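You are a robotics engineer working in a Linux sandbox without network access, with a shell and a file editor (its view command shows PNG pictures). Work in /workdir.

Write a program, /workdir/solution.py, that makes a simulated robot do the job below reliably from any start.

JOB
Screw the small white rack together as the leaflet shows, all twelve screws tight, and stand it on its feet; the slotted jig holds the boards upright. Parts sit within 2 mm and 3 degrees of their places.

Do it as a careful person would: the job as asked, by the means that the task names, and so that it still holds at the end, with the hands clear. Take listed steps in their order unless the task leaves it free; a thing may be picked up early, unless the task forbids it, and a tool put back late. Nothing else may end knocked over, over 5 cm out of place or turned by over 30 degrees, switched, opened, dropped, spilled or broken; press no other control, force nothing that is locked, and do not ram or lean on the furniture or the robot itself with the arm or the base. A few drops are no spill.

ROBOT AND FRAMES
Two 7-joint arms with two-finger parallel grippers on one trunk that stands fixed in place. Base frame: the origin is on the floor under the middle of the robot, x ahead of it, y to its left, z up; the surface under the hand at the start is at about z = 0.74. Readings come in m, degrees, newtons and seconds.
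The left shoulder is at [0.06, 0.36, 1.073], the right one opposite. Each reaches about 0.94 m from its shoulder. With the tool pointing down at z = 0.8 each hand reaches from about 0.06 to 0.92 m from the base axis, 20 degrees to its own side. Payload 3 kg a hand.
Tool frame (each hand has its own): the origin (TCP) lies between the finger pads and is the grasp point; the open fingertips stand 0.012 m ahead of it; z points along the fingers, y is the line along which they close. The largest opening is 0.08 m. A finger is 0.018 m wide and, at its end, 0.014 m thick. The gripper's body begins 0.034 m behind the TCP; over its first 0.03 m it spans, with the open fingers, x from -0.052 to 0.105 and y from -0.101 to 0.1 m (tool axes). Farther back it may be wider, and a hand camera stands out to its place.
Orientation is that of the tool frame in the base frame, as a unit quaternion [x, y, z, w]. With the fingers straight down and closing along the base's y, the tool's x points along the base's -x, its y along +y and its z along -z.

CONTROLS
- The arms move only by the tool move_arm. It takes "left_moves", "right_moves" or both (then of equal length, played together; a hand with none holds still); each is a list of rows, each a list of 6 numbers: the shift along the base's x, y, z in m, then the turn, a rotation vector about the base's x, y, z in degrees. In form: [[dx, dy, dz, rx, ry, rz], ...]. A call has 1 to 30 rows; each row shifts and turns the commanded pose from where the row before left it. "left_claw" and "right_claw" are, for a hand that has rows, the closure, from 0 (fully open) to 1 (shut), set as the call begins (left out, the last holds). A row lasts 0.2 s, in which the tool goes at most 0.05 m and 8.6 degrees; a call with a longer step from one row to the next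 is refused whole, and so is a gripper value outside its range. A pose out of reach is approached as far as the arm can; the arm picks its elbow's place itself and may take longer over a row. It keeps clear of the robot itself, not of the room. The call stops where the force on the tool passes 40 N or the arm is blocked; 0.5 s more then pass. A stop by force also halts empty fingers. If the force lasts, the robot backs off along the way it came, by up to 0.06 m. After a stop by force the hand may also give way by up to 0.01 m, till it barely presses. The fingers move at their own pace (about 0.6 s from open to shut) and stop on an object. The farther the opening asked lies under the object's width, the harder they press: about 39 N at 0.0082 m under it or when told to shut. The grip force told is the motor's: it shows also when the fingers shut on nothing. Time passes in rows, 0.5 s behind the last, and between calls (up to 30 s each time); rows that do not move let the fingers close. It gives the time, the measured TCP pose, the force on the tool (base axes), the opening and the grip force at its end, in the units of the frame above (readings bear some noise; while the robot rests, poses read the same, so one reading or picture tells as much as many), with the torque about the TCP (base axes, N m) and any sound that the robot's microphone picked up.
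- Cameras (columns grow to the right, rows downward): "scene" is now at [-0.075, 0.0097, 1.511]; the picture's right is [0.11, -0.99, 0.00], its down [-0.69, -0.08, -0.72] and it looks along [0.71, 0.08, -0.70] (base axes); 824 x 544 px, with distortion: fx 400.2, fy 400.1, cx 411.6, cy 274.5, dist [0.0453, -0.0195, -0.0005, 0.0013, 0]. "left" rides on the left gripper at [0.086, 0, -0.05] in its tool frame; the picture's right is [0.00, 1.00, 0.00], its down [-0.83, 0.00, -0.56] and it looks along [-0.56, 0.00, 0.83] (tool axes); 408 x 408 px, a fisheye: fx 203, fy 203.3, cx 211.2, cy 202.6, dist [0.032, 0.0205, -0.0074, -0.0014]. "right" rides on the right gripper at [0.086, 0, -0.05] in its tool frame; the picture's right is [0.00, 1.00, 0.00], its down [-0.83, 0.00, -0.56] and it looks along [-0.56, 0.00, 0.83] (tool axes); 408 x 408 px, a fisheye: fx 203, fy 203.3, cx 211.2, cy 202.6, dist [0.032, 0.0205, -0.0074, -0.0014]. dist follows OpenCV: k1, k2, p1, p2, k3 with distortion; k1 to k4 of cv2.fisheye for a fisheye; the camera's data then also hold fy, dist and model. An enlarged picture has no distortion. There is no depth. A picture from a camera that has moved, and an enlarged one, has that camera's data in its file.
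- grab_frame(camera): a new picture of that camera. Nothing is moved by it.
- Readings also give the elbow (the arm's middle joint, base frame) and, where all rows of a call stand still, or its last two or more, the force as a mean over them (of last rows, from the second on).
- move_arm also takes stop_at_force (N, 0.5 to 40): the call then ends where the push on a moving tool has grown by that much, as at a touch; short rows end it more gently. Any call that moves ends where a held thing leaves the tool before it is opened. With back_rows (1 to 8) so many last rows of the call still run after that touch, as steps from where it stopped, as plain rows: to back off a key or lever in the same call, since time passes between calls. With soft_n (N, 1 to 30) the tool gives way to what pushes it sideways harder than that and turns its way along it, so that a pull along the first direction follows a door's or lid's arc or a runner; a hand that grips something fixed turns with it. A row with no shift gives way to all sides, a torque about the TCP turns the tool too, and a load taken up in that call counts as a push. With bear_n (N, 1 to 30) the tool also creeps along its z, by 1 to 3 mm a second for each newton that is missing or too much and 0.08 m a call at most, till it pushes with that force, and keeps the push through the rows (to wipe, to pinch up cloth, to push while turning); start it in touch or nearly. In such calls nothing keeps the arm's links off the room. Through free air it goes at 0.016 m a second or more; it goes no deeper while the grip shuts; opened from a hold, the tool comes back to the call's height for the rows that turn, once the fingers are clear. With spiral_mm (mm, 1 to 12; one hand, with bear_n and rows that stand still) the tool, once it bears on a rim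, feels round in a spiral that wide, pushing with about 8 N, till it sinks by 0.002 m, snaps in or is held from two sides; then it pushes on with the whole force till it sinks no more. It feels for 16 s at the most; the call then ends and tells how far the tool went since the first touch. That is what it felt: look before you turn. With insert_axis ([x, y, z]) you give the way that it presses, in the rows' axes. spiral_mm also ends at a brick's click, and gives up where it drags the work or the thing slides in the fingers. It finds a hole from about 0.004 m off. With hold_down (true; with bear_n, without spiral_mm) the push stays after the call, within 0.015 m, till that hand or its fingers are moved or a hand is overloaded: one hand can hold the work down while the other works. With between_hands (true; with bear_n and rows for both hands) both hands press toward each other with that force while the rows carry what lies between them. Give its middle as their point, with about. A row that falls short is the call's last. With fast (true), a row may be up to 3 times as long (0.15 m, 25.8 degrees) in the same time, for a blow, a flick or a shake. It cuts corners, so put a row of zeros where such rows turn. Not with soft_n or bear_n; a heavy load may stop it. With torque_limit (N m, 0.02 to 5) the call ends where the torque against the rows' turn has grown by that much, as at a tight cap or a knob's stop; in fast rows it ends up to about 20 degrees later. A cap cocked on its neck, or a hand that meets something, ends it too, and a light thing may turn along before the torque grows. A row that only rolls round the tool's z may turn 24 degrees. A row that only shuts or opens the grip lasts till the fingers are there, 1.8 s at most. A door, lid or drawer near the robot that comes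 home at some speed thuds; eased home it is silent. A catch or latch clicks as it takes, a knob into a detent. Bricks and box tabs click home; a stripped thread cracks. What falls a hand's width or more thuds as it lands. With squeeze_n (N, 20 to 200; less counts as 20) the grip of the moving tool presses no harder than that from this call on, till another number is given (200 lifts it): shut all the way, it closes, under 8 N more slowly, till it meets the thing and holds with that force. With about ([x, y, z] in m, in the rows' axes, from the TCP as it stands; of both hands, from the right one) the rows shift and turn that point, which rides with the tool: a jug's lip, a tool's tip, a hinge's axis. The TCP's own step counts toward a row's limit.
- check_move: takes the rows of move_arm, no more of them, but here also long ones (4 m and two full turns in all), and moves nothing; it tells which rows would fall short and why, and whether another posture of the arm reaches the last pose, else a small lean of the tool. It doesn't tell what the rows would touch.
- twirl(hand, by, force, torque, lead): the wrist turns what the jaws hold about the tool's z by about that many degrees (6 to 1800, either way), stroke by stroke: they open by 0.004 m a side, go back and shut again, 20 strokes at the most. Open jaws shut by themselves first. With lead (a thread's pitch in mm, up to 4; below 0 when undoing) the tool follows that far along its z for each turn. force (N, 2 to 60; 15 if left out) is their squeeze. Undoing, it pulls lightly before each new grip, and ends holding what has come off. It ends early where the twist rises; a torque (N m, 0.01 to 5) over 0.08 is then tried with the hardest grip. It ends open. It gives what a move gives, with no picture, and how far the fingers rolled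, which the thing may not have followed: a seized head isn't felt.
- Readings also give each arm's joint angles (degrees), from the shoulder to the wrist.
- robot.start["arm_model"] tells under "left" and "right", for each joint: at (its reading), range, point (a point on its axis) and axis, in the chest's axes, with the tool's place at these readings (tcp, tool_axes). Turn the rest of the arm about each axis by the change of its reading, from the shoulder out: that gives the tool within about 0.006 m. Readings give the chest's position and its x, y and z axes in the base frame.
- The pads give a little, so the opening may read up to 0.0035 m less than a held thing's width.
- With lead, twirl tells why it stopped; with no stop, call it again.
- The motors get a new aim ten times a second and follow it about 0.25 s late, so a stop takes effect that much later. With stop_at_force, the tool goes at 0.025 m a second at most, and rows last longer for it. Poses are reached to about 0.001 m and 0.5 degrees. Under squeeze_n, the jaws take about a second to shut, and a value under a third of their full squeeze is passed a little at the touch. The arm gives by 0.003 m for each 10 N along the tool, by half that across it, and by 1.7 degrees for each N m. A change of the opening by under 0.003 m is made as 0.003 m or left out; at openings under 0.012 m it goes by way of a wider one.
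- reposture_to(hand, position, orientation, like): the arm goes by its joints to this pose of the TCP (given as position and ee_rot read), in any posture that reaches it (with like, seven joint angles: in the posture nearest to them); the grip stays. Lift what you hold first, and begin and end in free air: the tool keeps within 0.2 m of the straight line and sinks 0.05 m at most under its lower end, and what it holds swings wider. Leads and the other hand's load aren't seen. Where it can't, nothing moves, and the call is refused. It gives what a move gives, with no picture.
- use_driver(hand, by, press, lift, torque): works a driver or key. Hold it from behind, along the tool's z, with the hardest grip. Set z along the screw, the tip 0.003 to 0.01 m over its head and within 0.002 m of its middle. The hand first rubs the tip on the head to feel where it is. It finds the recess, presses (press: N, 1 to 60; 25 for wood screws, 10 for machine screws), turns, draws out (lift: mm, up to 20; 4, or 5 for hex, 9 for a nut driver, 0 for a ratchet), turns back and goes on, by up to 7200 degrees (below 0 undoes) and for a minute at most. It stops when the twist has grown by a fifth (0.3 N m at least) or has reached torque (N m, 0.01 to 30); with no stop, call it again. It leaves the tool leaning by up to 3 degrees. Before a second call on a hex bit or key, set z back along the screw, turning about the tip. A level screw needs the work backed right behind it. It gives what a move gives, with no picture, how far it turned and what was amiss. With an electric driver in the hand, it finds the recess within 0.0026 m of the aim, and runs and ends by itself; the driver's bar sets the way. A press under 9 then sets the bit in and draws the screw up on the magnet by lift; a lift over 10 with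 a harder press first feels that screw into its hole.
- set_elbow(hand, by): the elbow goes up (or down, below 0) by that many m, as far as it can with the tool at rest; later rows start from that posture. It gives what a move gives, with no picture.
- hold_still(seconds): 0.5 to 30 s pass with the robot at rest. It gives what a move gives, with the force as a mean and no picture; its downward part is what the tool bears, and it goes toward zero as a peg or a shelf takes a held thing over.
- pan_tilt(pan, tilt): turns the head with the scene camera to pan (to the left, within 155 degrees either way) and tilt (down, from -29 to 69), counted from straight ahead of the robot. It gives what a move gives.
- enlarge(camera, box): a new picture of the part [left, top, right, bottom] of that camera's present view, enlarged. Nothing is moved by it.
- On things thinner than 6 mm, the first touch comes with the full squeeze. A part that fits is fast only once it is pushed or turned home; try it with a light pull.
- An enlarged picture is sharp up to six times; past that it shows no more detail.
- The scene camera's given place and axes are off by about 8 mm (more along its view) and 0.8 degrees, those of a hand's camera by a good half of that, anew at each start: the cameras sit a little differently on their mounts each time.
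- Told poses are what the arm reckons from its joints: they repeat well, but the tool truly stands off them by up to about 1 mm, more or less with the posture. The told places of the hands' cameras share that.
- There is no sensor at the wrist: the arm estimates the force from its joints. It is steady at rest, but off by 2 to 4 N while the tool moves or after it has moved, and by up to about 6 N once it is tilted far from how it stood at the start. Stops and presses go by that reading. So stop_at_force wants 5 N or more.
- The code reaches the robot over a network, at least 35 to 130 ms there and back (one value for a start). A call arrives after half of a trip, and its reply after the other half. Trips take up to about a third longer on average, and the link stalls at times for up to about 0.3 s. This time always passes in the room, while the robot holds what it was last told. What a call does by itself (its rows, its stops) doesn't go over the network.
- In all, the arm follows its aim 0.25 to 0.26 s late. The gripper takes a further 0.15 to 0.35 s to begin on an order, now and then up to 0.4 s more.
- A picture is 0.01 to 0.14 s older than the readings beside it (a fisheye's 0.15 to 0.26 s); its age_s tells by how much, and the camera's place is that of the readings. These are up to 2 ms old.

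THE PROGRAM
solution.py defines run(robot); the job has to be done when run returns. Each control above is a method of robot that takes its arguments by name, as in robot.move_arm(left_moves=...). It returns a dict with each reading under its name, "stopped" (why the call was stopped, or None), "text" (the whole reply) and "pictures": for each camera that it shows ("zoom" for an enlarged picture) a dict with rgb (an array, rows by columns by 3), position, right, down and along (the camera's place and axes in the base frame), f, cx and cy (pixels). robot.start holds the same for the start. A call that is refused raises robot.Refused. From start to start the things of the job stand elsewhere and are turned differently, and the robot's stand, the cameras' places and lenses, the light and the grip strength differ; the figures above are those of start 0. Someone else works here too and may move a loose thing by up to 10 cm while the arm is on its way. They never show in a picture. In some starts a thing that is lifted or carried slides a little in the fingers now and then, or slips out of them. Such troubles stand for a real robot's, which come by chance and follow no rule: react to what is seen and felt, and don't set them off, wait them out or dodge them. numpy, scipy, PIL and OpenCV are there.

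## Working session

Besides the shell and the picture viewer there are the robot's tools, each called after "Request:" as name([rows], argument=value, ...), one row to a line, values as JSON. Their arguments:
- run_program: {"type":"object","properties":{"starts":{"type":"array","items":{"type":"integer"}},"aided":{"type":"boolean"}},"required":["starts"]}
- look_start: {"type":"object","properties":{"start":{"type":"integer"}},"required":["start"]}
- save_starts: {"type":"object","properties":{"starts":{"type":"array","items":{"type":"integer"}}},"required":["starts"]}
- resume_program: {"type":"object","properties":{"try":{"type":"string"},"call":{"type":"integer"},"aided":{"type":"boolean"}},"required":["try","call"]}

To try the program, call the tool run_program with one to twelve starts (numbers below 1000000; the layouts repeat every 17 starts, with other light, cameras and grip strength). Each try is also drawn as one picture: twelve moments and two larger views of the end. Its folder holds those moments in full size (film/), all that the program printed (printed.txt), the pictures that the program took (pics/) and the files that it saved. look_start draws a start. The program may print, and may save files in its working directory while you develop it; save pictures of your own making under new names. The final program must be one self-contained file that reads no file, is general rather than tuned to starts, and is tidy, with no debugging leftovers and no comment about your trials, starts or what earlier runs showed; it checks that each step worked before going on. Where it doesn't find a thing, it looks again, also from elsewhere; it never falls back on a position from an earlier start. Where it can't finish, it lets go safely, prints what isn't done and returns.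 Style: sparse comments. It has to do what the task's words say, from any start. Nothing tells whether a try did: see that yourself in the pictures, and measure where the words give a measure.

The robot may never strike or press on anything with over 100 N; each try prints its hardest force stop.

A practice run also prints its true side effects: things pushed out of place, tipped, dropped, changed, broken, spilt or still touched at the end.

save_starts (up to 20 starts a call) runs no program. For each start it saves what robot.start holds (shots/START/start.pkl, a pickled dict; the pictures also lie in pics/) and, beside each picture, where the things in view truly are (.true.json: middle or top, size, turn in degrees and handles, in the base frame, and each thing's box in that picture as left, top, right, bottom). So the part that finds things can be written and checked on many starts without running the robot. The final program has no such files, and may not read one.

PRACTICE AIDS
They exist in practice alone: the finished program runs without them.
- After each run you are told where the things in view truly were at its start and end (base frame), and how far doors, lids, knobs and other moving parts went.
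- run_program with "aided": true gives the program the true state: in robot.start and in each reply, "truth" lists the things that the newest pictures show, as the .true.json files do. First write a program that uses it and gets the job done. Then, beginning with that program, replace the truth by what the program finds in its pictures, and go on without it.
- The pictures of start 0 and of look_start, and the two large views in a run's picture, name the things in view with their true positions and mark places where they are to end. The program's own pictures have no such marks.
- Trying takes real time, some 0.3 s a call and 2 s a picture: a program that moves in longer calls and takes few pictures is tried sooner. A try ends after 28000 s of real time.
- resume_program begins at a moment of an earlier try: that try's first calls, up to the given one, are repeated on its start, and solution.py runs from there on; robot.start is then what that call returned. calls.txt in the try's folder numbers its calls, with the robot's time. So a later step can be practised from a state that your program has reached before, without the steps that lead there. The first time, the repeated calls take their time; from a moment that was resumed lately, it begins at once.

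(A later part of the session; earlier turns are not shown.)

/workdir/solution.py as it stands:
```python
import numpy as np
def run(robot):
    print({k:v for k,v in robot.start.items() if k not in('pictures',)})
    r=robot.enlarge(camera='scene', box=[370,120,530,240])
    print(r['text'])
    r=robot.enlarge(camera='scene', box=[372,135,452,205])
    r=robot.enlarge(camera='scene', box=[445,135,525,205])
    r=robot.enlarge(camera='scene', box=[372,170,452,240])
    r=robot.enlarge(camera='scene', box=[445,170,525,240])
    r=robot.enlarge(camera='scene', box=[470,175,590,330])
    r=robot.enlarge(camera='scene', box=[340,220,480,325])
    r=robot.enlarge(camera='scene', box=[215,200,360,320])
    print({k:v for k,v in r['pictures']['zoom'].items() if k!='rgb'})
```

View /tmp/m0.png

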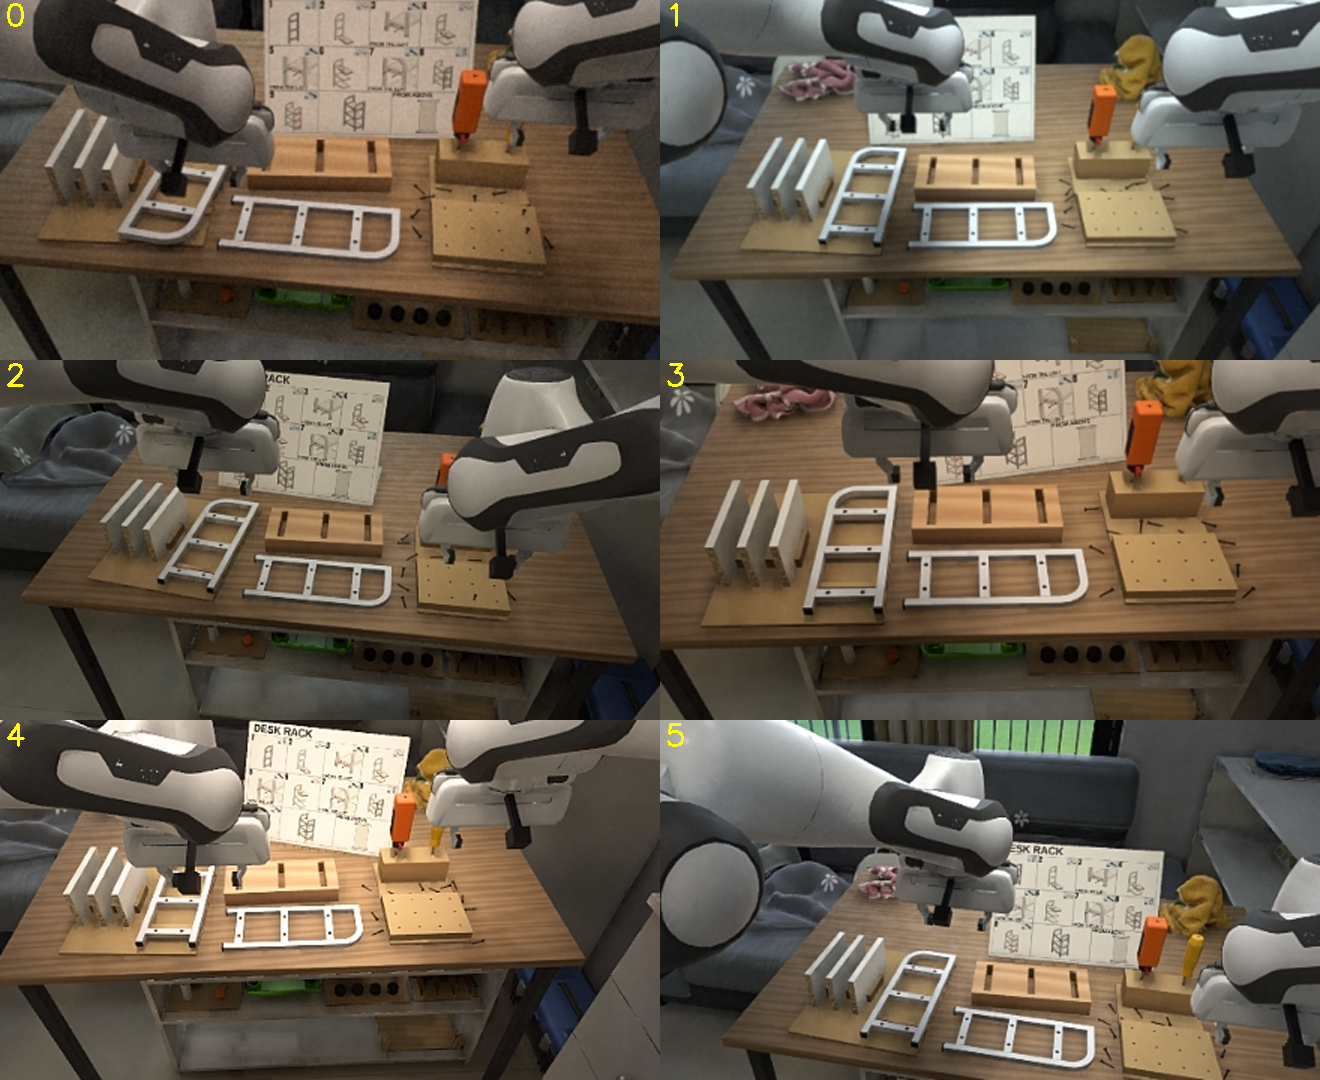

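View /tmp/m1.png

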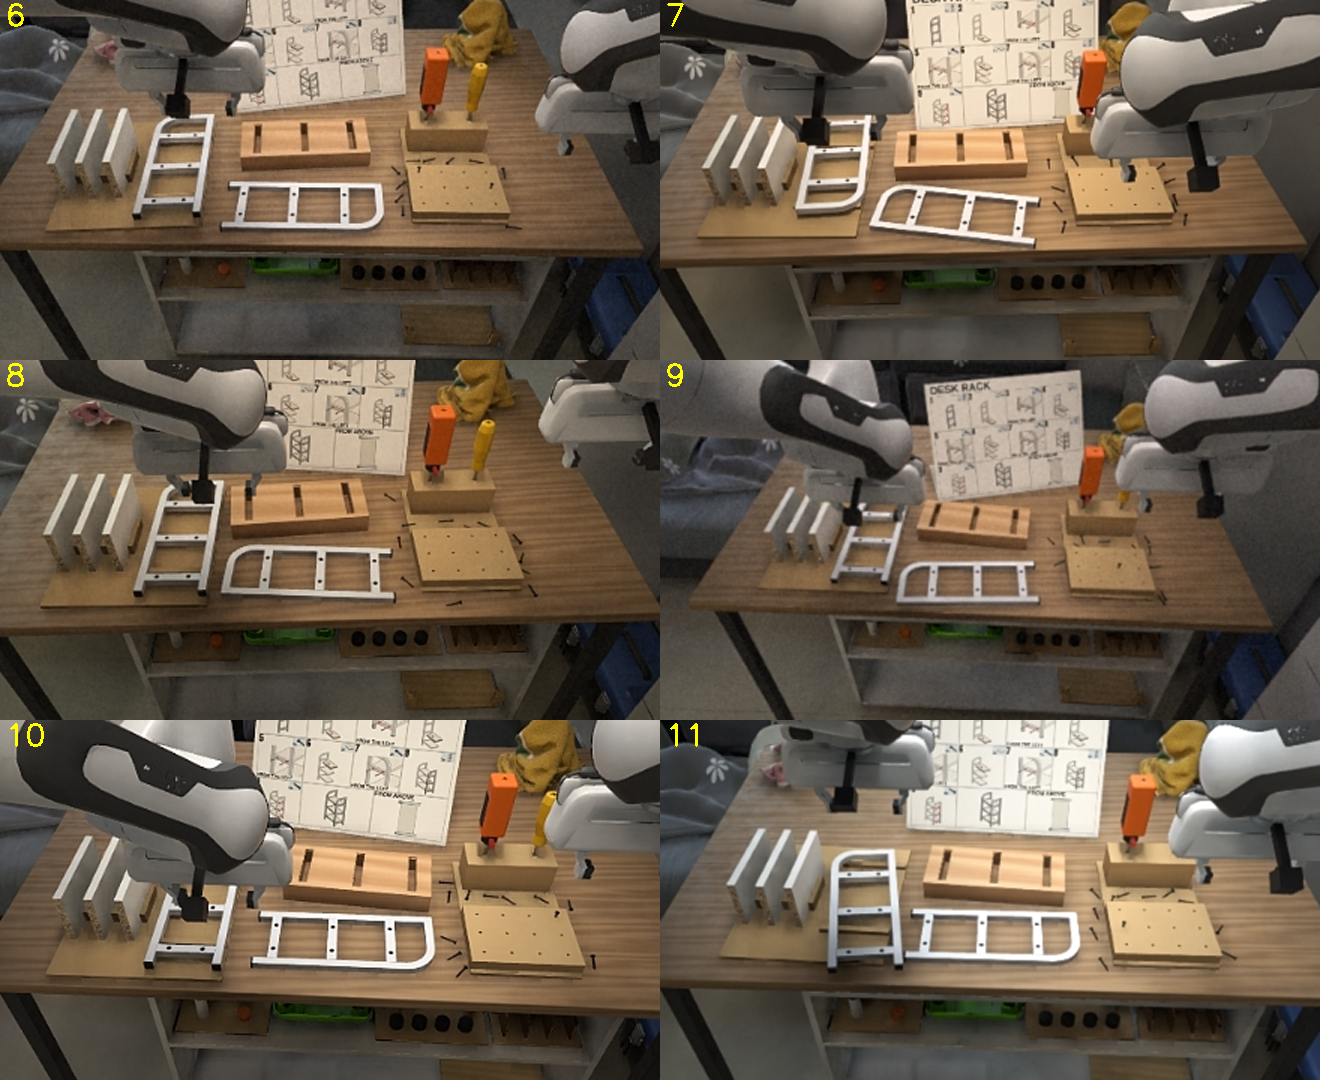

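View /tmp/m2.png

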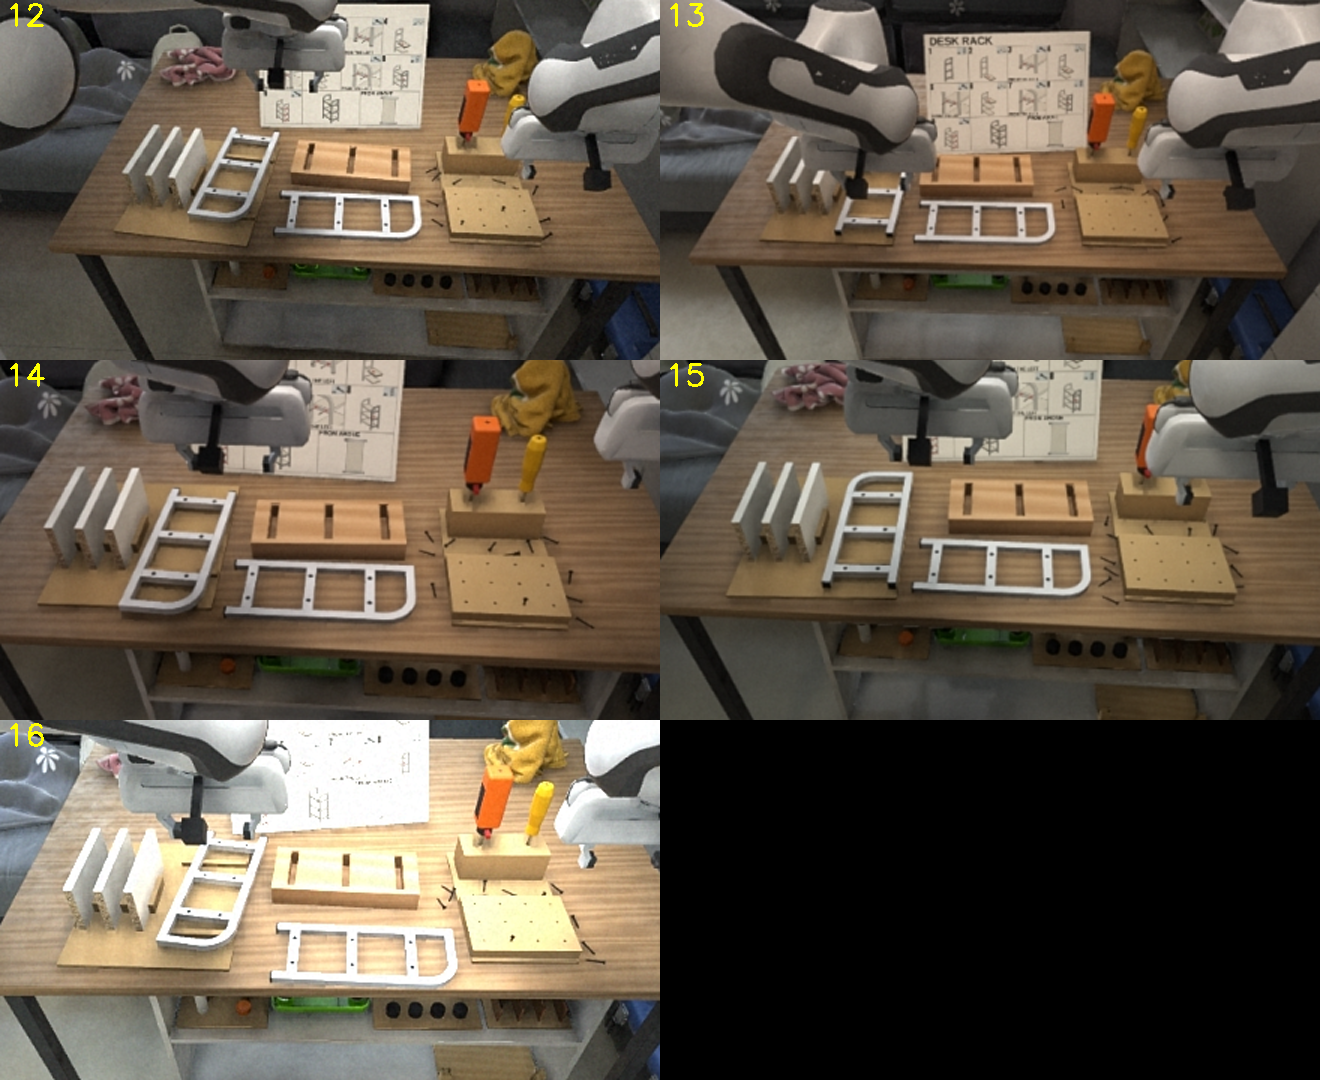

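```bash
mkdir -p /workdir/dev; cd /workdir/dev; cat > lib0.py <<'EOF'
import time, pickle
import numpy as np, cv2
from scipy.spatial.transform import Rotation as Rot
np.set_printoptions(precision=4, suppress=True, linewidth=150)
UP=np.array([0,0,1.])
def unit(v):
    v=np.asarray(v,float); return v/np.linalg.norm(v)
def rv(v): return Rot.from_rotvec(np.radians(v)).as_matrix()
def tool(yaw=0,tilt=0,roll=0):
    """fingers down, then pitched toward heading yaw by tilt; roll about own z"""
    return rv([0,0,yaw])@rv([0,-tilt,0])@np.diag([-1.,1,-1])@rv([0,0,roll])
class Bot:
    def __init__(s,robot):
        s.r=robot; s.last=robot.start; s.cmd={}
        for h in('left','right'): s.sync(h)
    def pose(s,h): return np.array(s.last[h+'_position']),Rot.from_quat(s.last[h+'_ee_rot']).as_matrix()
    def sync(s,h): s.cmd[h]=s.pose(h)
    def call(s,name,**k):
        t=time.time()
        r=getattr(s.r,name)(**k)
        if 'left_position' in r: s.last=r
        s.dt=time.time()-t
        return r
    def rows(s,h,p,R,step=.04,ang=8,n=None):
        p0,R0=s.cmd[h]
        p=p0 if p is None else np.array(p,float); R=R0 if R is None else R
        w=Rot.from_matrix(R@R0.T).as_rotvec(degrees=True)
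        n=n or max(1,int(np.ceil(max(np.linalg.norm(p-p0)/step,np.linalg.norm(w)/ang))))
        return [list(map(float,np.r_[(p-p0)/n,w/n]))]*n,p,R
    def go(s,h,p=None,R=None,claw=None,step=.04,ang=8,**k):
        rows,p,R=s.rows(h,p,R,step,ang)
        while rows:
            a={h+'_moves':rows[:30]}; rows=rows[30:]
            if claw is not None: a[h+'_claw']=claw
            r=s.call('move_arm',**a,**k)
            if r['stopped']: break
        s.cmd[h]=(p,R)
        pm,Rm=s.pose(h)
        if r['stopped'] or np.linalg.norm(pm-p)>.004 or k.get('bear_n'): s.sync(h)
        print(h,'t=%.1f'%r['t'],'aim',p,'err',(pm-p)*1000,'F',r[h+'_ft_force'],'w',r[h+'_grip_width'],r[h+'_finger_force'],'q',r[h+'_joint angles'],r['stopped'],'%.1fs'%s.dt,list(r.get('pictures',{})))
        return r
    def by(s,h,d,**k): return s.go(h,s.cmd[h][0]+np.array(d,float),**k)
    def grip(s,h,w,**k): return s.go(h,claw=float(np.clip(1-w/.08,0,1)),**k)
    def post(s,h,p,R,like=None):
        k={} if like is None else dict(like=[float(a) for a in like])
        r=s.call('reposture_to',hand=h,position=[float(a) for a in p],orientation=[float(a) for a in Rot.from_matrix(R).as_quat()],**k)
        s.sync(h); print('post',h,'t=%.1f'%r['t'],s.pose(h)[0],r[h+'_joint angles'],r['stopped'],'%.1fs'%s.dt)
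        return r
    def pic(s,cam):
        r=s.call('grab_frame',camera=cam); s.cams=getattr(s,'cams',{}); s.cams[cam]=r['pictures'][cam]; return r
    def zoom(s,cam,box):
        r=s.call('enlarge',camera=cam,box=[int(round(a)) for a in box]); return r
    def zoom_at(s,cam,P,half):
        if cam=='scene': c=s.cams.get('scene') if hasattr(s,'cams') and 'scene' in s.cams else s.r.start['pictures']['scene']; W,H=824,544
        else:
            p,R=s.pose(cam); W=H=408
            c=dict(position=p+R@[.086,0,-.05],right=R@[0,1,0],down=R@[-.827,0,-.562],along=R@[-.562,0,.827],f=203,cx=208,cy=203,model='fisheye',dist=[.032,.0205,-.0074,-.0014])
        u,v=project(c,P); hx=half*(1.5 if cam=='scene' else 1)
        u=np.clip(u,hx,W-hx); v=np.clip(v,half,H-half)
        return s.zoom(cam,[u-hx,v-half,u+hx,v+half])
def project(c,P):
    d=np.asarray(P,float)-np.asarray(c['position']); x,y,z=d@np.asarray(c['right']),d@np.asarray(c['down']),d@np.asarray(c['along'])
    if c.get('model')=='fisheye':
        r=np.hypot(x,y)+1e-12; t=np.arctan2(r,z); k=c['dist']; td=t*(1+k[0]*t**2+k[1]*t**4+k[2]*t**6+k[3]*t**8); a,b=x/r*td,y/r*td
    else:
        a,b=x/z,y/z
        if 'dist' in c:
            k=c['dist']; r2=a*a+b*b; g=1+k[0]*r2+k[1]*r2*r2
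            a,b=a*g+2*k[2]*a*b+k[3]*(r2+2*a*a),b*g+k[2]*(r2+2*b*b)+2*k[3]*a*b
    return np.stack([c['cx']+c['f']*a,c['cy']+c.get('fy',c['f'])*b],-1)
def show_truth(r,pat=''):
    for t in r.get('truth',[]):
        if pat in t['name']: print('   T',t['name'][:30],t['centre'],t.get('yaw'),t.get('tilt'),t.get('now',''))
EOF
cat > x.sh <<'EOF'
#!/bin/bash
cat /workdir/dev/lib0.py - > /workdir/solution.py
EOF
chmod +x x.sh; ./x.sh <<'EOF'
def run(robot):
    b=Bot(robot)
    r=b.go('right',[.6,-.15,.93],tool(0,-20,0)); print(r['text']); print(r.keys())
    r=b.pic('right'); print(r['text']); print(r.keys()); show_truth(r); print(b.dt)
    r=b.zoom('right',[104,104,304,304]); print(r['text'],{k:v for k,v in r['pictures']['zoom'].items() if k!='rgb'},r['pictures']['zoom']['rgb'].shape,b.dt); show_truth(r)
    r=b.zoom('right',[10,154,110,254]); print(r['text'],{k:v for k,v in r['pictures']['zoom'].items() if k!='rgb'},r['pictures']['zoom']['rgb'].shape); show_truth(r)
    r=b.zoom('right',[0,0,408,408]); print(r['text'],{k:v for k,v in r['pictures']['zoom'].items() if k!='rgb'},r['pictures']['zoom']['rgb'].shape)
    r=b.zoom('right',[100,150,300,200]); print(r['text'],{k:v for k,v in r['pictures']['zoom'].items() if k!='rgb'},r['pictures']['zoom']['rgb'].shape)
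    r=b.go('left',[.70,.1,.90],tool(0,-10,0))
    r=b.pic('left')
    b.zoom_at('left',[.645,.1,.754],100)
    b.go('left',[.80,.15,.95],tool(0,10,0))
    r=b.pic('left')
    b.go('left',[.80,.1,.83],tool(-20,20,0),claw=1)
    r=b.pic('left')
    print(robot.check_move(left_moves=[[.1,0,0,0,0,0],[.1,0,0,0,0,0]])['text'])
    b.go('left',[.70,.1,.83],tool(-20,20,0))
    b.go('left',[.70,.1,.78],tool(-20,20,0))
    b.go('left',[.78,.1,.78],stop_at_force=15)
    r=b.pic('scene'); show_truth(r,'jig')
EOF
```

```text
(no output)
```

Request:
run_program(starts=[0], aided=true)

```text
start 0: the program ran to its end; ended at 13 s after 18 calls; force stops 0; side effects: dr jig is still touched; picture: runs/003_start0/film.png
truly, at the start (base frame, m): small ladder frame middle [0.645, 0.1, 0.747], turned -90.0 degrees; small shelf board middle [0.732, 0.559, 0.795], turned 3.0 degrees; small shelf board middle [0.735, 0.509, 0.795], turned 3.0 degrees; small shelf board middle [0.738, 0.459, 0.795], turned 3.0 degrees; small ladder frame middle [0.725, 0.346, 0.765], turned 174.0 degrees; electric cross screwdriver middle [0.822, -0.156, 0.901], turned -90.0 degrees; cross screwdriver middle [0.824, -0.245, 0.843], turned -90.0 degrees; way bar (green end pushed in: it drives in; red: o middle [0.817, -0.156, 0.85], slid to 0.005 (shut -0.005, open 0.005); screw holder middle [0.73, -0.2, 0.775], turned -90.0 degrees; electric cross screwdriver shaft middle [0.823, -0.155, 0.797], turned to -0.1 degrees (shut 0.0, open 360.0); shelf board insert middle [0.74, 0.434, 0.755], turned -87.0 degrees; slotted jig middle [0.81, 0.103, 0.76], turned -85.0 degrees
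truly, at the end (base frame, m): small ladder frame middle [0.645, 0.1, 0.747], turned -90.0 degrees; small shelf board middle [0.732, 0.559, 0.795], turned 3.0 degrees; small shelf board middle [0.735, 0.509, 0.795], turned 3.0 degrees; small shelf board middle [0.738, 0.459, 0.795], turned 3.0 degrees; small ladder frame middle [0.725, 0.346, 0.765], turned 174.0 degrees; black screw middle [0.666, -0.31, 0.743], turned -44.0 degrees; black screw middle [0.739, -0.224, 0.751], turned 44.0 degrees; black screw middle [0.774, -0.24, 0.751], turned -126.0 degrees; black screw middle [0.774, -0.093, 0.743], turned -80.0 degrees; black screw middle [0.665, -0.085, 0.743], turned -32.0 degrees; black screw middle [0.772, -0.134, 0.751], turned 16.0 degrees; black screw middle [0.711, -0.084, 0.743], turned -89.0 degrees; black screw middle [0.75, -0.104, 0.747], turned 134.0 degrees; black screw middle [0.743, -0.274, 0.751], turned 36.0 degrees; black screw middle [0.745, -0.19, 0.751], turned 116.0 degrees; slotted jig middle [0.857, 0.105, 0.76], turned -86.0 degrees
truly, parts that move: way bar (green end pushed in: it drives in; red: o slides from -5 (shut) to 5 (open) mm: 5 at the start, 5 to 5 on the way, 5 at the end; electric cross screwdriver shaft turns from 0 (shut) to 360 (open) degrees: -0.1 at the start, -0.1 to -0.1 on the way, -0.1 at the end
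: 0.186} (408, 408, 3)
   T small ladder frame [0.645, 0.1, 0.747] -90.0 0 
   T small shelf board [0.732, 0.559, 0.795] 3.0 90 
   T small shelf board [0.735, 0.509, 0.795] 3.0 90 
   T small shelf board [0.738, 0.459, 0.795] 3.0 90 
   T small ladder frame [0.725, 0.346, 0.765] 174.0 0 
   T black screw [0.666, -0.31, 0.743] -44.0 86 
   T black screw [0.774, -0.24, 0.751] -126.0 86 
   T black screw [0.774, -0.093, 0.743] -80.0 86 
   T black screw [0.665, -0.085, 0.743] -32.0 86 
   T black screw [0.772, -0.134, 0.751] 16.0 86 
   T black screw [0.711, -0.084, 0.743] -89.0 86 
   T black screw [0.75, -0.104, 0.747] 134.0 64 
   T black screw [0.745, -0.19, 0.751] 116.0 86 
   T electric cross screwdriver [0.822, -0.156, 0.901] -90.0 1 
   T screw holder [0.73, -0.2, 0.775] -90.0 0 
   T way bar (green end pushed in:  [0.817, -0.156, 0.85] None None 0.005
0.47 times; it has an f, cx and cy of its own {'position': array([ 0.536 , -0.1492,  1.007 ]), 'right': array([ 0.0015,  1.    , -0.0053]), 'down': array([ 0.9696, -0.0001,  0.2447]), 'along': array([ 0.2447, -0.0055, -0.9696]), 'f': 95.1, 'cx': 203.8, 'cy': 203.8, 'age_s': 0.213} (408, 408, 3)
1.84 times; it has an f, cx and cy of its own {'position': array([ 0.5362, -0.1491,  1.0072]), 'right': array([ 0.0015,  1.    , -0.0049]), 'down': array([ 0.9694, -0.0002,  0.2454]), 'along': array([ 0.2454, -0.0052, -0.9694]), 'f': 374.3, 'cx': 230.2, 'cy': 260.7, 'age_s': 0.207} (408, 408, 3)
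left t=3.6 aim [0.7 0.1 0.9] err [ 0.3  0.4 -0.3] F [-0.6, 1.7, 0.5] w 0.08 0.0 q [16.0, 41.5, 6.9, 81.3, -0.8, 66.9, 22.1] None 1.0s []
left t=5.2 aim [0.8  0.15 0.95] err [ 1.   0.2 -0.3] F [-0.4, 0.7, 0.4] w 0.08 0.0 q [14.1, 42.0, 2.9, 77.0, -5.8, 51.7, 19.5] None 0.8s []
left t=6.9 aim [0.8  0.1  0.83] err [ 0.4 -0.1  0.5] F [-0.3, -0.7, 0.1] w 0.0 29.9 q [13.4, 52.0, 7.1, 82.6, -10.1, 25.9, 5.2] None 0.8s []
left hand would fall short: row 1, 2 (row 1: the arm is stretched; short by 0.012 m and 0.0 degrees; no clear posture reaches the last pose from here)
left t=8.3 aim [0.7  0.1  0.83] err [0.2 0.5 0.3] F [1.0, -0.8, 0.7] w 0.0 29.7 q [16.9, 38.1, 4.5, 108.9, -11.9, 13.3, 11.3] None 0.7s []
left t=9.3 aim [0.7  0.1  0.78] err [0.7 0.2 0.5] F [0.2, -0.7, 0.3] w 0.0 29.6 q [18.1, 44.5, 3.0, 106.4, -12.5, 9.2, 12.0] None 0.5s []
left t=13.0 aim [0.78 0.1  0.78] err [ 0.1  0.1 -0.2] F [-3.0, -0.8, -0.3] w 0.0 29.4 q [14.5, 54.8, 5.9, 86.0, -10.9, 19.8, 6.8] None 2.3s []
   T slotted jig [0.857, 0.105, 0.76] -86.0 0
```

```bash
cd /workdir; head -c 3500 runs/003_start0/printed.txt; ls runs/003_start0/pics; cat runs/003_start0/calls.txt | cut -c1-200; cat > dev/mont.py <<'EOF'
import sys,cv2,numpy as np
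out=sys.argv[1]; cols=int(sys.argv[2]); sc=float(sys.argv[3])
ims=[]
for f in sys.argv[4:]:
    im=cv2.imread(f); im=cv2.resize(im,None,fx=sc,fy=sc,interpolation=cv2.INTER_CUBIC if sc>1 else cv2.INTER_AREA)
    cv2.putText(im,f.split('/')[-1][:-4],(3,14),0,.5,(0,255,255),1); ims.append(im)
H=max(i.shape[0] for i in ims); W=max(i.shape[1] for i in ims)
rows=(len(ims)+cols-1)//cols
M=np.zeros((rows*H,cols*W,3),np.uint8)
for k,i in enumerate(ims): M[k//cols*H:k//cols*H+i.shape[0],k%cols*W:k%cols*W+i.shape[1]]=i
cv2.imwrite(out,M)
EOF
python3 dev/mont.py /tmp/m.png 3 1.2 $(ls runs/003_start0/pics/*.png | grep -v -e 000_ -e scene)
```

```text
right t=1.4 aim [ 0.6  -0.15  0.93] err [0.1 0.2 0.4] F [0.8, 0.8, -0.9] w 0.08 0.1 q [12.2, 25.5, 8.0, 102.5, 3.3, 71.2, 18.6] None 0.7s []
t: 1.4
left_position: [0.506, 0.2303, 0.9802]
left_ee_rot: [0.0, 1.0, 0.0, 0.0]
left_ft_force: [-0.6, 0.3, -0.1]
left_wrist_torque: [0.05, -0.1, 0.01]
left_grip_width: 0.08
left_finger_force: 0.1
left_joint angles: [11.2, -6.8, 5.0, 141.1, 0.8, 45.7, 15.6]
left_elbow: [0.102, 0.344, 1.3968]
right_position: [0.6001, -0.1498, 0.9304]
right_ee_rot: [0.001, 0.985, -0.001, -0.174]
right_ft_force: [0.8, 0.8, -0.9]
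right_wrist_torque: [-0.01, 0.15, 0.03]
right_grip_width: 0.08
right_finger_force: 0.1
right_joint angles: [12.2, 25.5, 8.0, 102.5, 3.3, 71.2, 18.6]
right_elbow: [0.2632, -0.3041, 1.3231]
right joints allow a turn about the tool's z of: [110.0, -260.0]
chest position: [-0.0004, -0.0002, 1.0728]
chest axes: [[1.0, 0.0, 0.0003], [0.0, 1.0, 0.0001], [-0.0003, -0.0001, 1.0]]
head pan, tilt: [6.2, 44.1]
dict_keys(['stopped', 'text', 't', 'left_position', 'left_ee_rot', 'left_ft_force', 'left_wrist_torque', 'left_grip_width', 'left_finger_force', 'left_joint angles', 'left_elbow', 'right_position', 'right_ee_rot', 'right_ft_force', 'right_wrist_torque', 'right_grip_width', 'right_finger_force', 'right_joint angles', 'right_elbow', "right joints allow a turn about the tool's z of", 'chest position', 'chest axes', 'head pan, tilt', 'truth', 'pictures'])
taken
dict_keys(['stopped', 'text', 'taken', 'truth', 'pictures'])
   T small ladder frame [0.645, 0.1, 0.747] -90.0 0 
   T small shelf board [0.732, 0.559, 0.795] 3.0 90 
   T small shelf board [0.735, 0.509, 0.795] 3.0 90 
   T small shelf board [0.738, 0.459, 0.795] 3.0 90 
   T small ladder frame [0.725, 0.346, 0.765] 174.0 0 
   T black screw [0.666, -0.31, 0.743] -44.0 86 
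   T black screw [0.774, -0.24, 0.751] -126.0 86 
   T black screw [0.774, -0.093, 0.743] -80.0 86 
   T black screw [0.665, -0.085, 0.743] -32.0 86 
   T black screw [0.772, -0.134, 0.751] 16.0 86 
   T black screw [0.711, -0.084, 0.743] -89.0 86 
   T black screw [0.75, -0.104, 0.747] 134.0 64 
   T black screw [0.745, -0.19, 0.751] 116.0 86 
   T electric cross screwdriver [0.822, -0.156, 0.901] -90.0 1 
   T screw holder [0.73, -0.2, 0.775] -90.0 0 
   T way bar (green end pushed in:  [0.817, -0.156, 0.85] None None 0.005
0.5622186660766602
1.72 times; it has an f, cx and cy of its own {'position': array([ 0.537 , -0.1489,  1.0065]), 'right': array([ 0.0011,  1.    , -0.0058]), 'down': array([0.9699, 0.0004, 0.2434]), 'along': array([ 0.2434, -0.0059, -0.9699]), 'f': 350.1, 'cx': 220.9, 'cy': 200.5, 'age_s': 0.203} (408, 408, 3) 0.41433072090148926
   T small ladder frame [0.645, 0.1, 0.747] -90.0 0 
   T small shelf board [0.732, 0.559, 0.795] 3.0 90 
   T small shelf board [0.735, 0.509, 0.795] 3.0 90 
   T small shelf board [0.738, 0.459, 0.795] 3.0 90 
   T small ladder frame [0.725, 0.346, 0.765] 174.0 0 
   T black screw [0.666, -0.31, 0.743] -44.0 86 
   T black screw [0.739, -0.224, 0.751] 44.0 86 
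   T black screw [0.774, -0.24, 0.751] -126.0 86 
   T black screw [0.774, -0.093, 0.743] -80.0 86 
   T black screw [0.665, -0.085, 0.743] -32.0 86 
   T black screw [0.772, -0.134, 0.751] 16.0 86 
   T black screw [0.711, -0.084, 0.743] -89.0 86 
   T black screw [0.659, -0.268, 0.763] -90.0 2 
   T black screw [0.75, -0.104, 0.747] 134.0 64 
   T black screw [0.743, -0.274, 0.751] 36.0 86 
   T black screw [0.745, -0.19, 0.751] 116.0 86 
2.20 times; it has an f, cx and000_left.json
000_left.png
000_right.json
000_right.png
000_scene.json
000_scene.png
002_right.json
002_right.png
003_zoom.json
003_zoom.png
004_zoom.json
004_zoom.png
005_zoom.json
005_zoom.png
006_zoom.json
006_zoom.png
008_left.json
008_left.png
009_zoom.json
009_zoom.png
012_left.json
012_left.png
014_left.json
014_left.png
020_scene.json
020_scene.png
1 1.4 s move_arm
2 1.4 s grab_frame
3 1.5 s enlarge
4 1.5 s enlarge
5 1.6 s enlarge
6 1.6 s enlarge
7 3.6 s move_arm
8 3.7 s grab_frame
9 3.7 s enlarge
10 5.2 s move_arm
11 5.4 s grab_frame
12 6.9 s move_arm
13 6.9 s grab_frame
14 7.0 s check_move
15 8.3 s move_arm
16 9.3 s move_arm
17 13.0 s move_arm
18 13.1 s grab_frame
```

View /tmp/m.png

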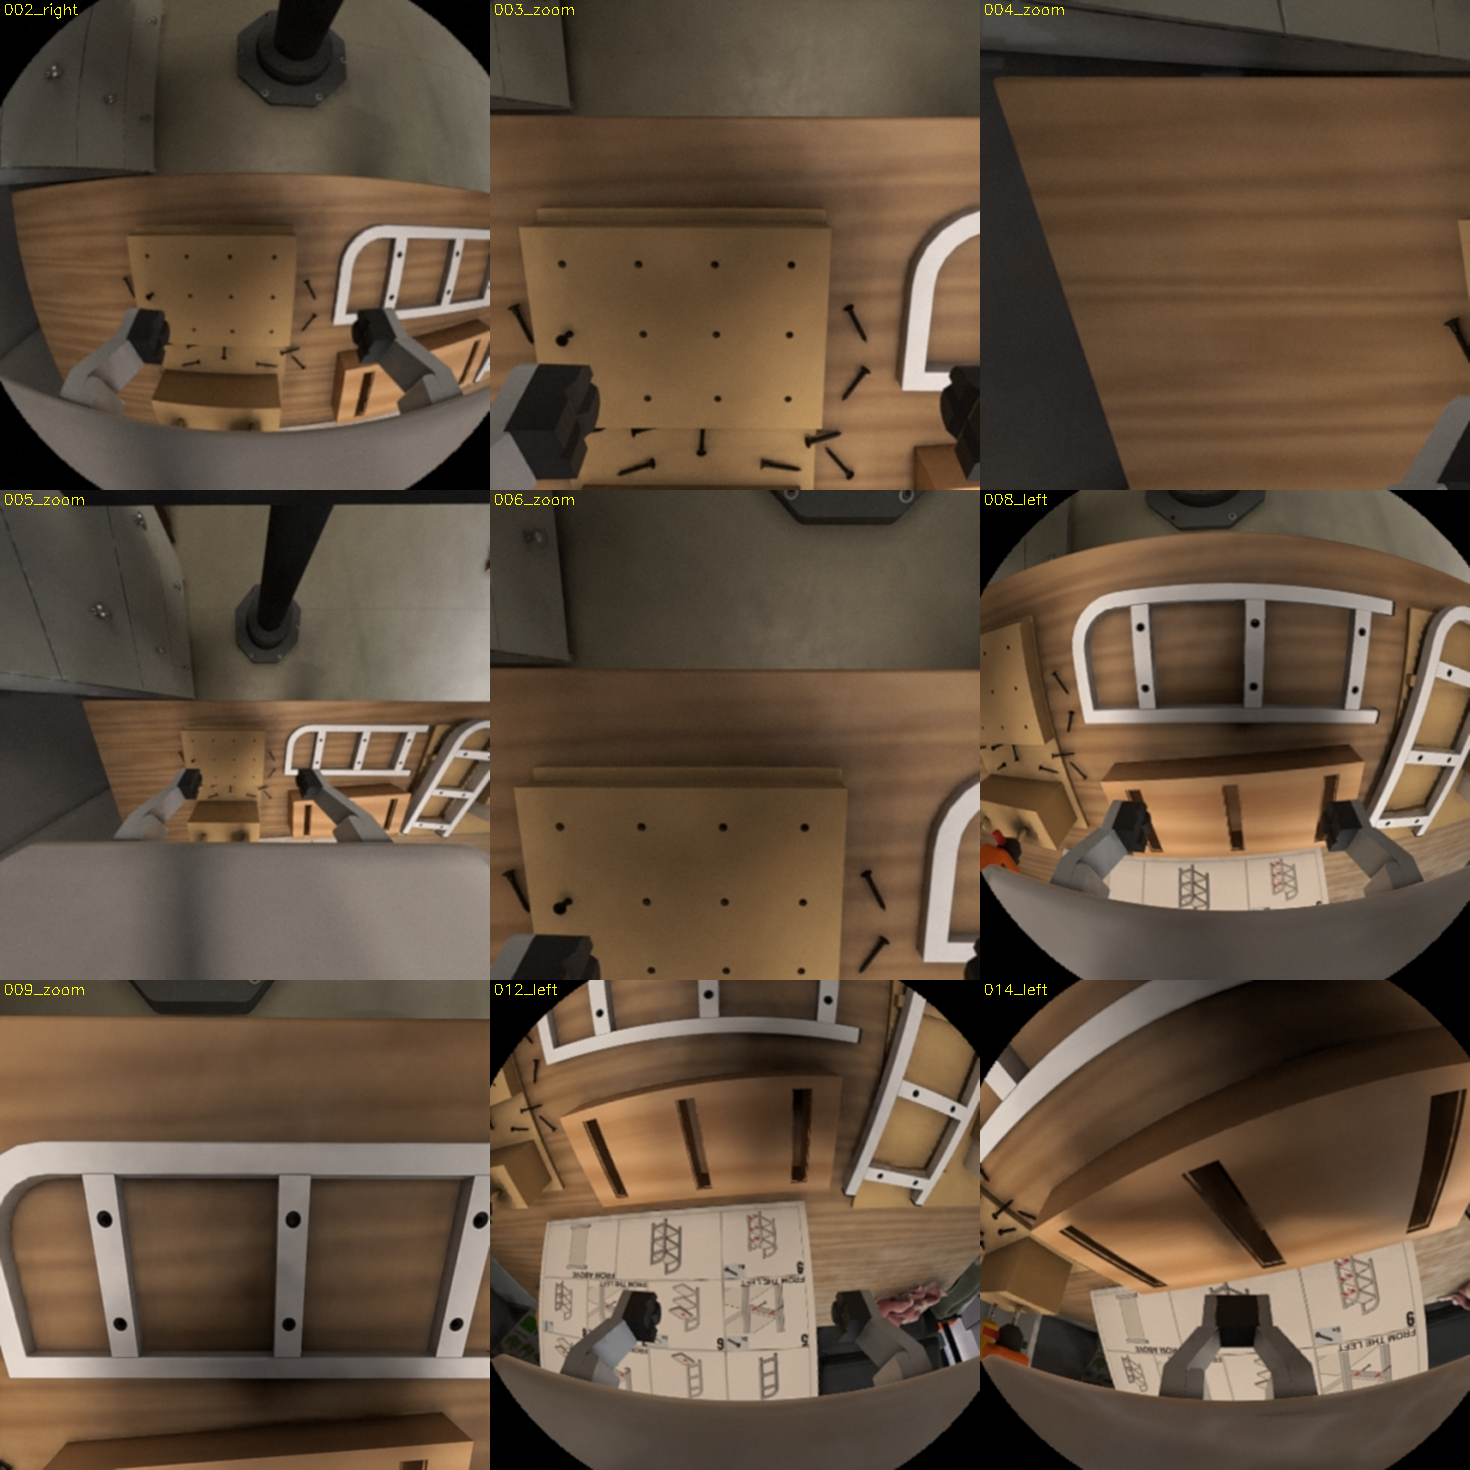

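```bash
cd /workdir/dev; ./x.sh <<'EOF'
def run(robot):
    b=Bot(robot)
    D=np.array([.8215,-.1565,.946]); R=tool(0,35)
    b.go('left',[.55,.1,.92],tool(-45,30))
    b.go('right',D-R[:,2]*.08,R)
    b.pic('right')
    b.go('right',D,R,step=.02)
    b.grip('right',0); b.by('right',[0,0,0])
    b.pic('right')
    b.by('right',[0,0,.11],step=.02)
    r=b.pic('right'); show_truth(r,'electric')
    r=b.call('hold_still',seconds=1); print(r['right_ft_force'])
    b.go('right',[.659,-.268,1.0])
    r=b.zoom_at('right',[.659,-.268,.79],40); show_truth(r,'electric'); show_truth(r,'black')
    r=b.zoom_at('left',[.659,-.268,.79],34)
    r=b.zoom_at('scene',[.659,-.268,.79],45)
    b.go('right',[.64,-.2,1.0])
    b.go('right',[.64,-.2,.95],stop_at_force=5)
    r=b.pic('right'); show_truth(r,'electric')
    for f in (5,10,15,25):
        r=b.call('move_arm',right_moves=[[0]*6]*10,bear_n=f,insert_axis=[0,0,-1]); print(f,[l for l in r['text'].split('\n') if not l.startswith(('left','chest','head'))])
        r=b.pic('right'); show_truth(r,'electric')
    b.sync('right')
    b.by('right',[0,0,.03])
    r=b.pic('right'); show_truth(r,'electric')
EOF
```

```text
(no output)
```

Request:
run_program(starts=[0], aided=true)

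```text
start 0: the program ran to its end; ended at 32 s after 27 calls; force stops 0; side effects: dr power is still touched; picture: runs/004_start0/film.png
truly, at the start (base frame, m): small ladder frame middle [0.645, 0.1, 0.747], turned -90.0 degrees; small shelf board middle [0.732, 0.559, 0.795], turned 3.0 degrees; small shelf board middle [0.735, 0.509, 0.795], turned 3.0 degrees; small shelf board middle [0.738, 0.459, 0.795], turned 3.0 degrees; small ladder frame middle [0.725, 0.346, 0.765], turned 174.0 degrees; electric cross screwdriver middle [0.822, -0.156, 0.901], turned -90.0 degrees; cross screwdriver middle [0.824, -0.245, 0.843], turned -90.0 degrees; way bar (green end pushed in: it drives in; red: o middle [0.817, -0.156, 0.85], slid to 0.005 (shut -0.005, open 0.005); screw holder middle [0.73, -0.2, 0.775], turned -90.0 degrees; electric cross screwdriver shaft middle [0.823, -0.155, 0.797], turned to -0.1 degrees (shut 0.0, open 360.0); shelf board insert middle [0.74, 0.434, 0.755], turned -87.0 degrees; slotted jig middle [0.81, 0.103, 0.76], turned -85.0 degrees
truly, at the end (base frame, m): small ladder frame middle [0.645, 0.1, 0.747], turned -90.0 degrees; small shelf board middle [0.732, 0.559, 0.795], turned 3.0 degrees; small shelf board middle [0.735, 0.509, 0.795], turned 3.0 degrees; small shelf board middle [0.738, 0.459, 0.795], turned 3.0 degrees; small ladder frame middle [0.725, 0.346, 0.765], turned 174.0 degrees; black screw middle [0.666, -0.31, 0.743], turned -44.0 degrees; black screw middle [0.739, -0.224, 0.751], turned 44.0 degrees; black screw middle [0.774, -0.24, 0.751], turned -126.0 degrees; black screw middle [0.774, -0.093, 0.743], turned -80.0 degrees; black screw middle [0.665, -0.085, 0.743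], turned -32.0 degrees; black screw middle [0.772, -0.135, 0.751], turned 15.0 degrees; black screw middle [0.711, -0.084, 0.743], turned -89.0 degrees; black screw middle [0.659, -0.268, 0.763], turned -89.0 degrees; black screw middle [0.751, -0.104, 0.747], turned 124.0 degrees; black screw middle [0.743, -0.274, 0.751], turned 36.0 degrees; black screw middle [0.745, -0.191, 0.751], turned 116.0 degrees
truly, parts that move: way bar (green end pushed in: it drives in; red: o slides from -5 (shut) to 5 (open) mm: 5 at the start, 5 to 5 on the way, 5 at the end; electric cross screwdriver shaft turns from 0 (shut) to 360 (open) degrees: -0.1 at the start, -0.1 to -0.1 on the way, -0.1 at the end
0 86 
   T black screw [0.704, -0.268, 0.763] -91.0 2 
right t=17.3 aim [ 0.64 -0.2   1.  ] err [ 0.2 -0.6 -0.3] F [0.9, -1.8, -1.2] w 0.042 39.3 q [21.9, 6.4, -10.3, 133.3, -44.1, 8.2, 54.1] None 2.0s []
right t=19.6 aim [ 0.64 -0.2   0.95] err [ 0.4 -1.1 15.2] F [-0.7, -2.1, -1.1] w 0.042 39.0 q [24.2, 10.9, -14.1, 132.2, -53.9, 4.6, 63.8] stopped in row 2 (right hand): the force on the tool changed by as much as was asked; the commanded pose now lies on the row's line, as far along as the tool got 3.7s []
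5 ['t: 22.2', 'right_position: [0.6403, -0.2012, 0.9652]', 'right_ee_rot: [0.001, 0.953, 0.001, 0.302]', 'right_ft_force: [0.3, -1.9, 1.6]', 'right_mean force: [0.17, -2.0, 1.87]', 'right_wrist_torque: [0.26, 0.05, 0.16]', 'right_grip_width: 0.042', 'right_finger_force: 39.0', 'right_joint angles: [24.3, 10.9, -14.3, 132.2, -54.2, 4.5, 64.1]', 'right_elbow: [0.1952, -0.3221, 1.368]', "right joints allow a turn about the tool's z of: [150.0, -280.0]"]
10 ['t: 25.0', 'right_position: [0.6401, -0.2011, 0.9651]', 'right_ee_rot: [0.0, 0.953, -0.001, 0.302]', 'right_ft_force: [0.5, -2.6, 7.1]', 'right_mean force: [0.18, -2.51, 6.56]', 'right_wrist_torque: [0.11, 0.15, 0.13]', 'right_grip_width: 0.042', 'right_finger_force: 39.0', 'right_joint angles: [24.6, 11.0, -14.6, 132.1, -54.9, 4.5, 64.8]', 'right_elbow: [0.1951, -0.3209, 1.3679]', "right joints allow a turn about the tool's z of: [150.0, -280.0]"]
15 ['t: 27.7', 'right_position: [0.6395, -0.2005, 0.965]', 'right_ee_rot: [0.0, 0.953, -0.001, 0.302]', 'right_ft_force: [-0.9, -3.2, 13.1]', 'right_mean force: [-0.57, -3.0, 11.61]', 'right_wrist_torque: [0.0, 0.27, 0.21]', 'right_grip_width: 0.042', 'right_finger_force: 39.5', 'right_joint angles: [24.6, 10.9, -14.5, 132.2, -54.7, 4.6, 64.7]', 'right_elbow: [0.1939, -0.321, 1.368]', "right joints allow a turn about the tool's z of: [150.0, -280.0]"]
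25 ['t: 30.3', 'right_position: [0.6407, -0.2002, 0.9646]', 'right_ee_rot: [0.001, 0.952, 0.0, 0.307]', 'right_ft_force: [-0.8, -3.8, 20.8]', 'right_mean force: [-0.51, -3.56, 20.42]', 'right_wrist_torque: [-0.13, -0.1, 0.14]', 'right_grip_width: 0.042', 'right_finger_force: 38.7', 'right_joint angles: [25.6, 11.4, -15.8, 131.7, -57.2, 3.9, 67.1]', 'right_elbow: [0.196, -0.3199, 1.367]', "right joints allow a turn about the tool's z of: [150.0, -280.0]"]
right t=31.9 aim [ 0.6407 -0.2002  0.9946] err [ -0.7   0.6 -11. ] F [0.3, -2.6, -2.8] w 0.042 38.9 q [22.6, 8.4, -11.6, 132.9, -48.8, 6.5, 58.7] None 3.7s []
```

```bash
cd /workdir; grep -v black runs/004_start0/printed.txt | cut -c1-210 | head -32; ls runs/004_start0/pics/*.png;  python3 dev/mont.py /tmp/m.png 3 1 $(ls runs/004_start0/pics/*.png | grep -v -e 000_  | head -6)
```

```text
left t=2.0 aim [0.55 0.1  0.92] err [0.1 0.6 0.9] F [-0.1, 0.6, 0.3] w 0.08 0.2 q [8.2, 11.1, 25.3, 139.4, 51.7, 2.1, -64.6] None 1.1s []
right t=4.3 aim [ 0.7756 -0.1565  1.0115] err [-0.1139 -0.6     0.8678] F [1.0, -1.8, 1.6] w 0.08 0.1 q [18.4, 25.6, -3.5, 104.0, -24.8, 18.0, 37.2] None 1.3s []
right t=6.6 aim [ 0.8215 -0.1565  0.946 ] err [-0.3  0.2  0.7] F [0.3, -2.8, 1.7] w 0.08 0.0 q [17.5, 38.6, -3.8, 93.0, -23.9, 15.6, 36.5] None 1.3s []
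right t=8.7 aim [ 0.8215 -0.1565  0.946 ] err [-0.4  0.3  0.3] F [-0.1, -2.0, 2.0] w 0.042 39.0 q [17.5, 38.7, -3.9, 93.0, -23.9, 15.6, 36.5] None 7.3s []
right t=9.4 aim [ 0.8215 -0.1565  0.946 ] err [-0.4  0.3  0.4] F [-0.4, -2.1, 2.2] w 0.042 39.1 q [17.5, 38.7, -3.9, 93.0, -23.9, 15.6, 36.5] None 3.6s []
right t=11.2 aim [ 0.8215 -0.1565  1.056 ] err [-0.6 -0.4  0.2] F [1.2, -2.6, -2.1] w 0.042 38.1 q [15.1, 29.8, 0.2, 90.8, -19.8, 26.7, 30.5] None 4.6s []
   T electric cross screwdriver [0.822, -0.157, 1.011] -90.0 0 
   T electric cross screwdriver sha [0.823, -0.156, 0.907] None None -0.1
[1.2, -3.0, -1.9]
right t=15.4 aim [ 0.659 -0.268  1.   ] err [ 0.8 -0.4  0.1] F [-0.2, -2.5, -0.6] w 0.042 39.2 q [13.1, 7.0, -7.9, 134.4, -30.9, 4.3, 35.8] None 3.3s []
   T electric cross screwdriver [0.661, -0.268, 0.954] -90.0 0 
right t=17.3 aim [ 0.64 -0.2   1.  ] err [ 0.2 -0.6 -0.3] F [0.9, -1.8, -1.2] w 0.042 39.3 q [21.9, 6.4, -10.3, 133.3, -44.1, 8.2, 54.1] None 2.0s []
right t=19.6 aim [ 0.64 -0.2   0.95] err [ 0.4 -1.1 15.2] F [-0.7, -2.1, -1.1] w 0.042 39.0 q [24.2, 10.9, -14.1, 132.2, -53.9, 4.6, 63.8] stopped in row 2 (right hand): the force on the tool changed by as much
5 ['t: 22.2', 'right_position: [0.6403, -0.2012, 0.9652]', 'right_ee_rot: [0.001, 0.953, 0.001, 0.302]', 'right_ft_force: [0.3, -1.9, 1.6]', 'right_mean force: [0.17, -2.0, 1.87]', 'right_wrist_torque: [0.26, 0
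10 ['t: 25.0', 'right_position: [0.6401, -0.2011, 0.9651]', 'right_ee_rot: [0.0, 0.953, -0.001, 0.302]', 'right_ft_force: [0.5, -2.6, 7.1]', 'right_mean force: [0.18, -2.51, 6.56]', 'right_wrist_torque: [0.11, 
15 ['t: 27.7', 'right_position: [0.6395, -0.2005, 0.965]', 'right_ee_rot: [0.0, 0.953, -0.001, 0.302]', 'right_ft_force: [-0.9, -3.2, 13.1]', 'right_mean force: [-0.57, -3.0, 11.61]', 'right_wrist_torque: [0.0,
25 ['t: 30.3', 'right_position: [0.6407, -0.2002, 0.9646]', 'right_ee_rot: [0.001, 0.952, 0.0, 0.307]', 'right_ft_force: [-0.8, -3.8, 20.8]', 'right_mean force: [-0.51, -3.56, 20.42]', 'right_wrist_torque: [-0.
right t=31.9 aim [ 0.6407 -0.2002  0.9946] err [ -0.7   0.6 -11. ] F [0.3, -2.6, -2.8] w 0.042 38.9 q [22.6, 8.4, -11.6, 132.9, -48.8, 6.5, 58.7] None 3.7s []
runs/004_start0/pics/000_left.png
runs/004_start0/pics/000_right.png
runs/004_start0/pics/000_scene.png
runs/004_start0/pics/003_right.png
runs/004_start0/pics/008_right.png
runs/004_start0/pics/010_right.png
runs/004_start0/pics/014_zoom.png
runs/004_start0/pics/015_zoom.png
runs/004_start0/pics/016_zoom.png
runs/004_start0/pics/020_right.png
runs/004_start0/pics/022_right.png
runs/004_start0/pics/025_right.png
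runs/004_start0/pics/027_right.png
runs/004_start0/pics/030_right.png
runs/004_start0/pics/032_right.png
```

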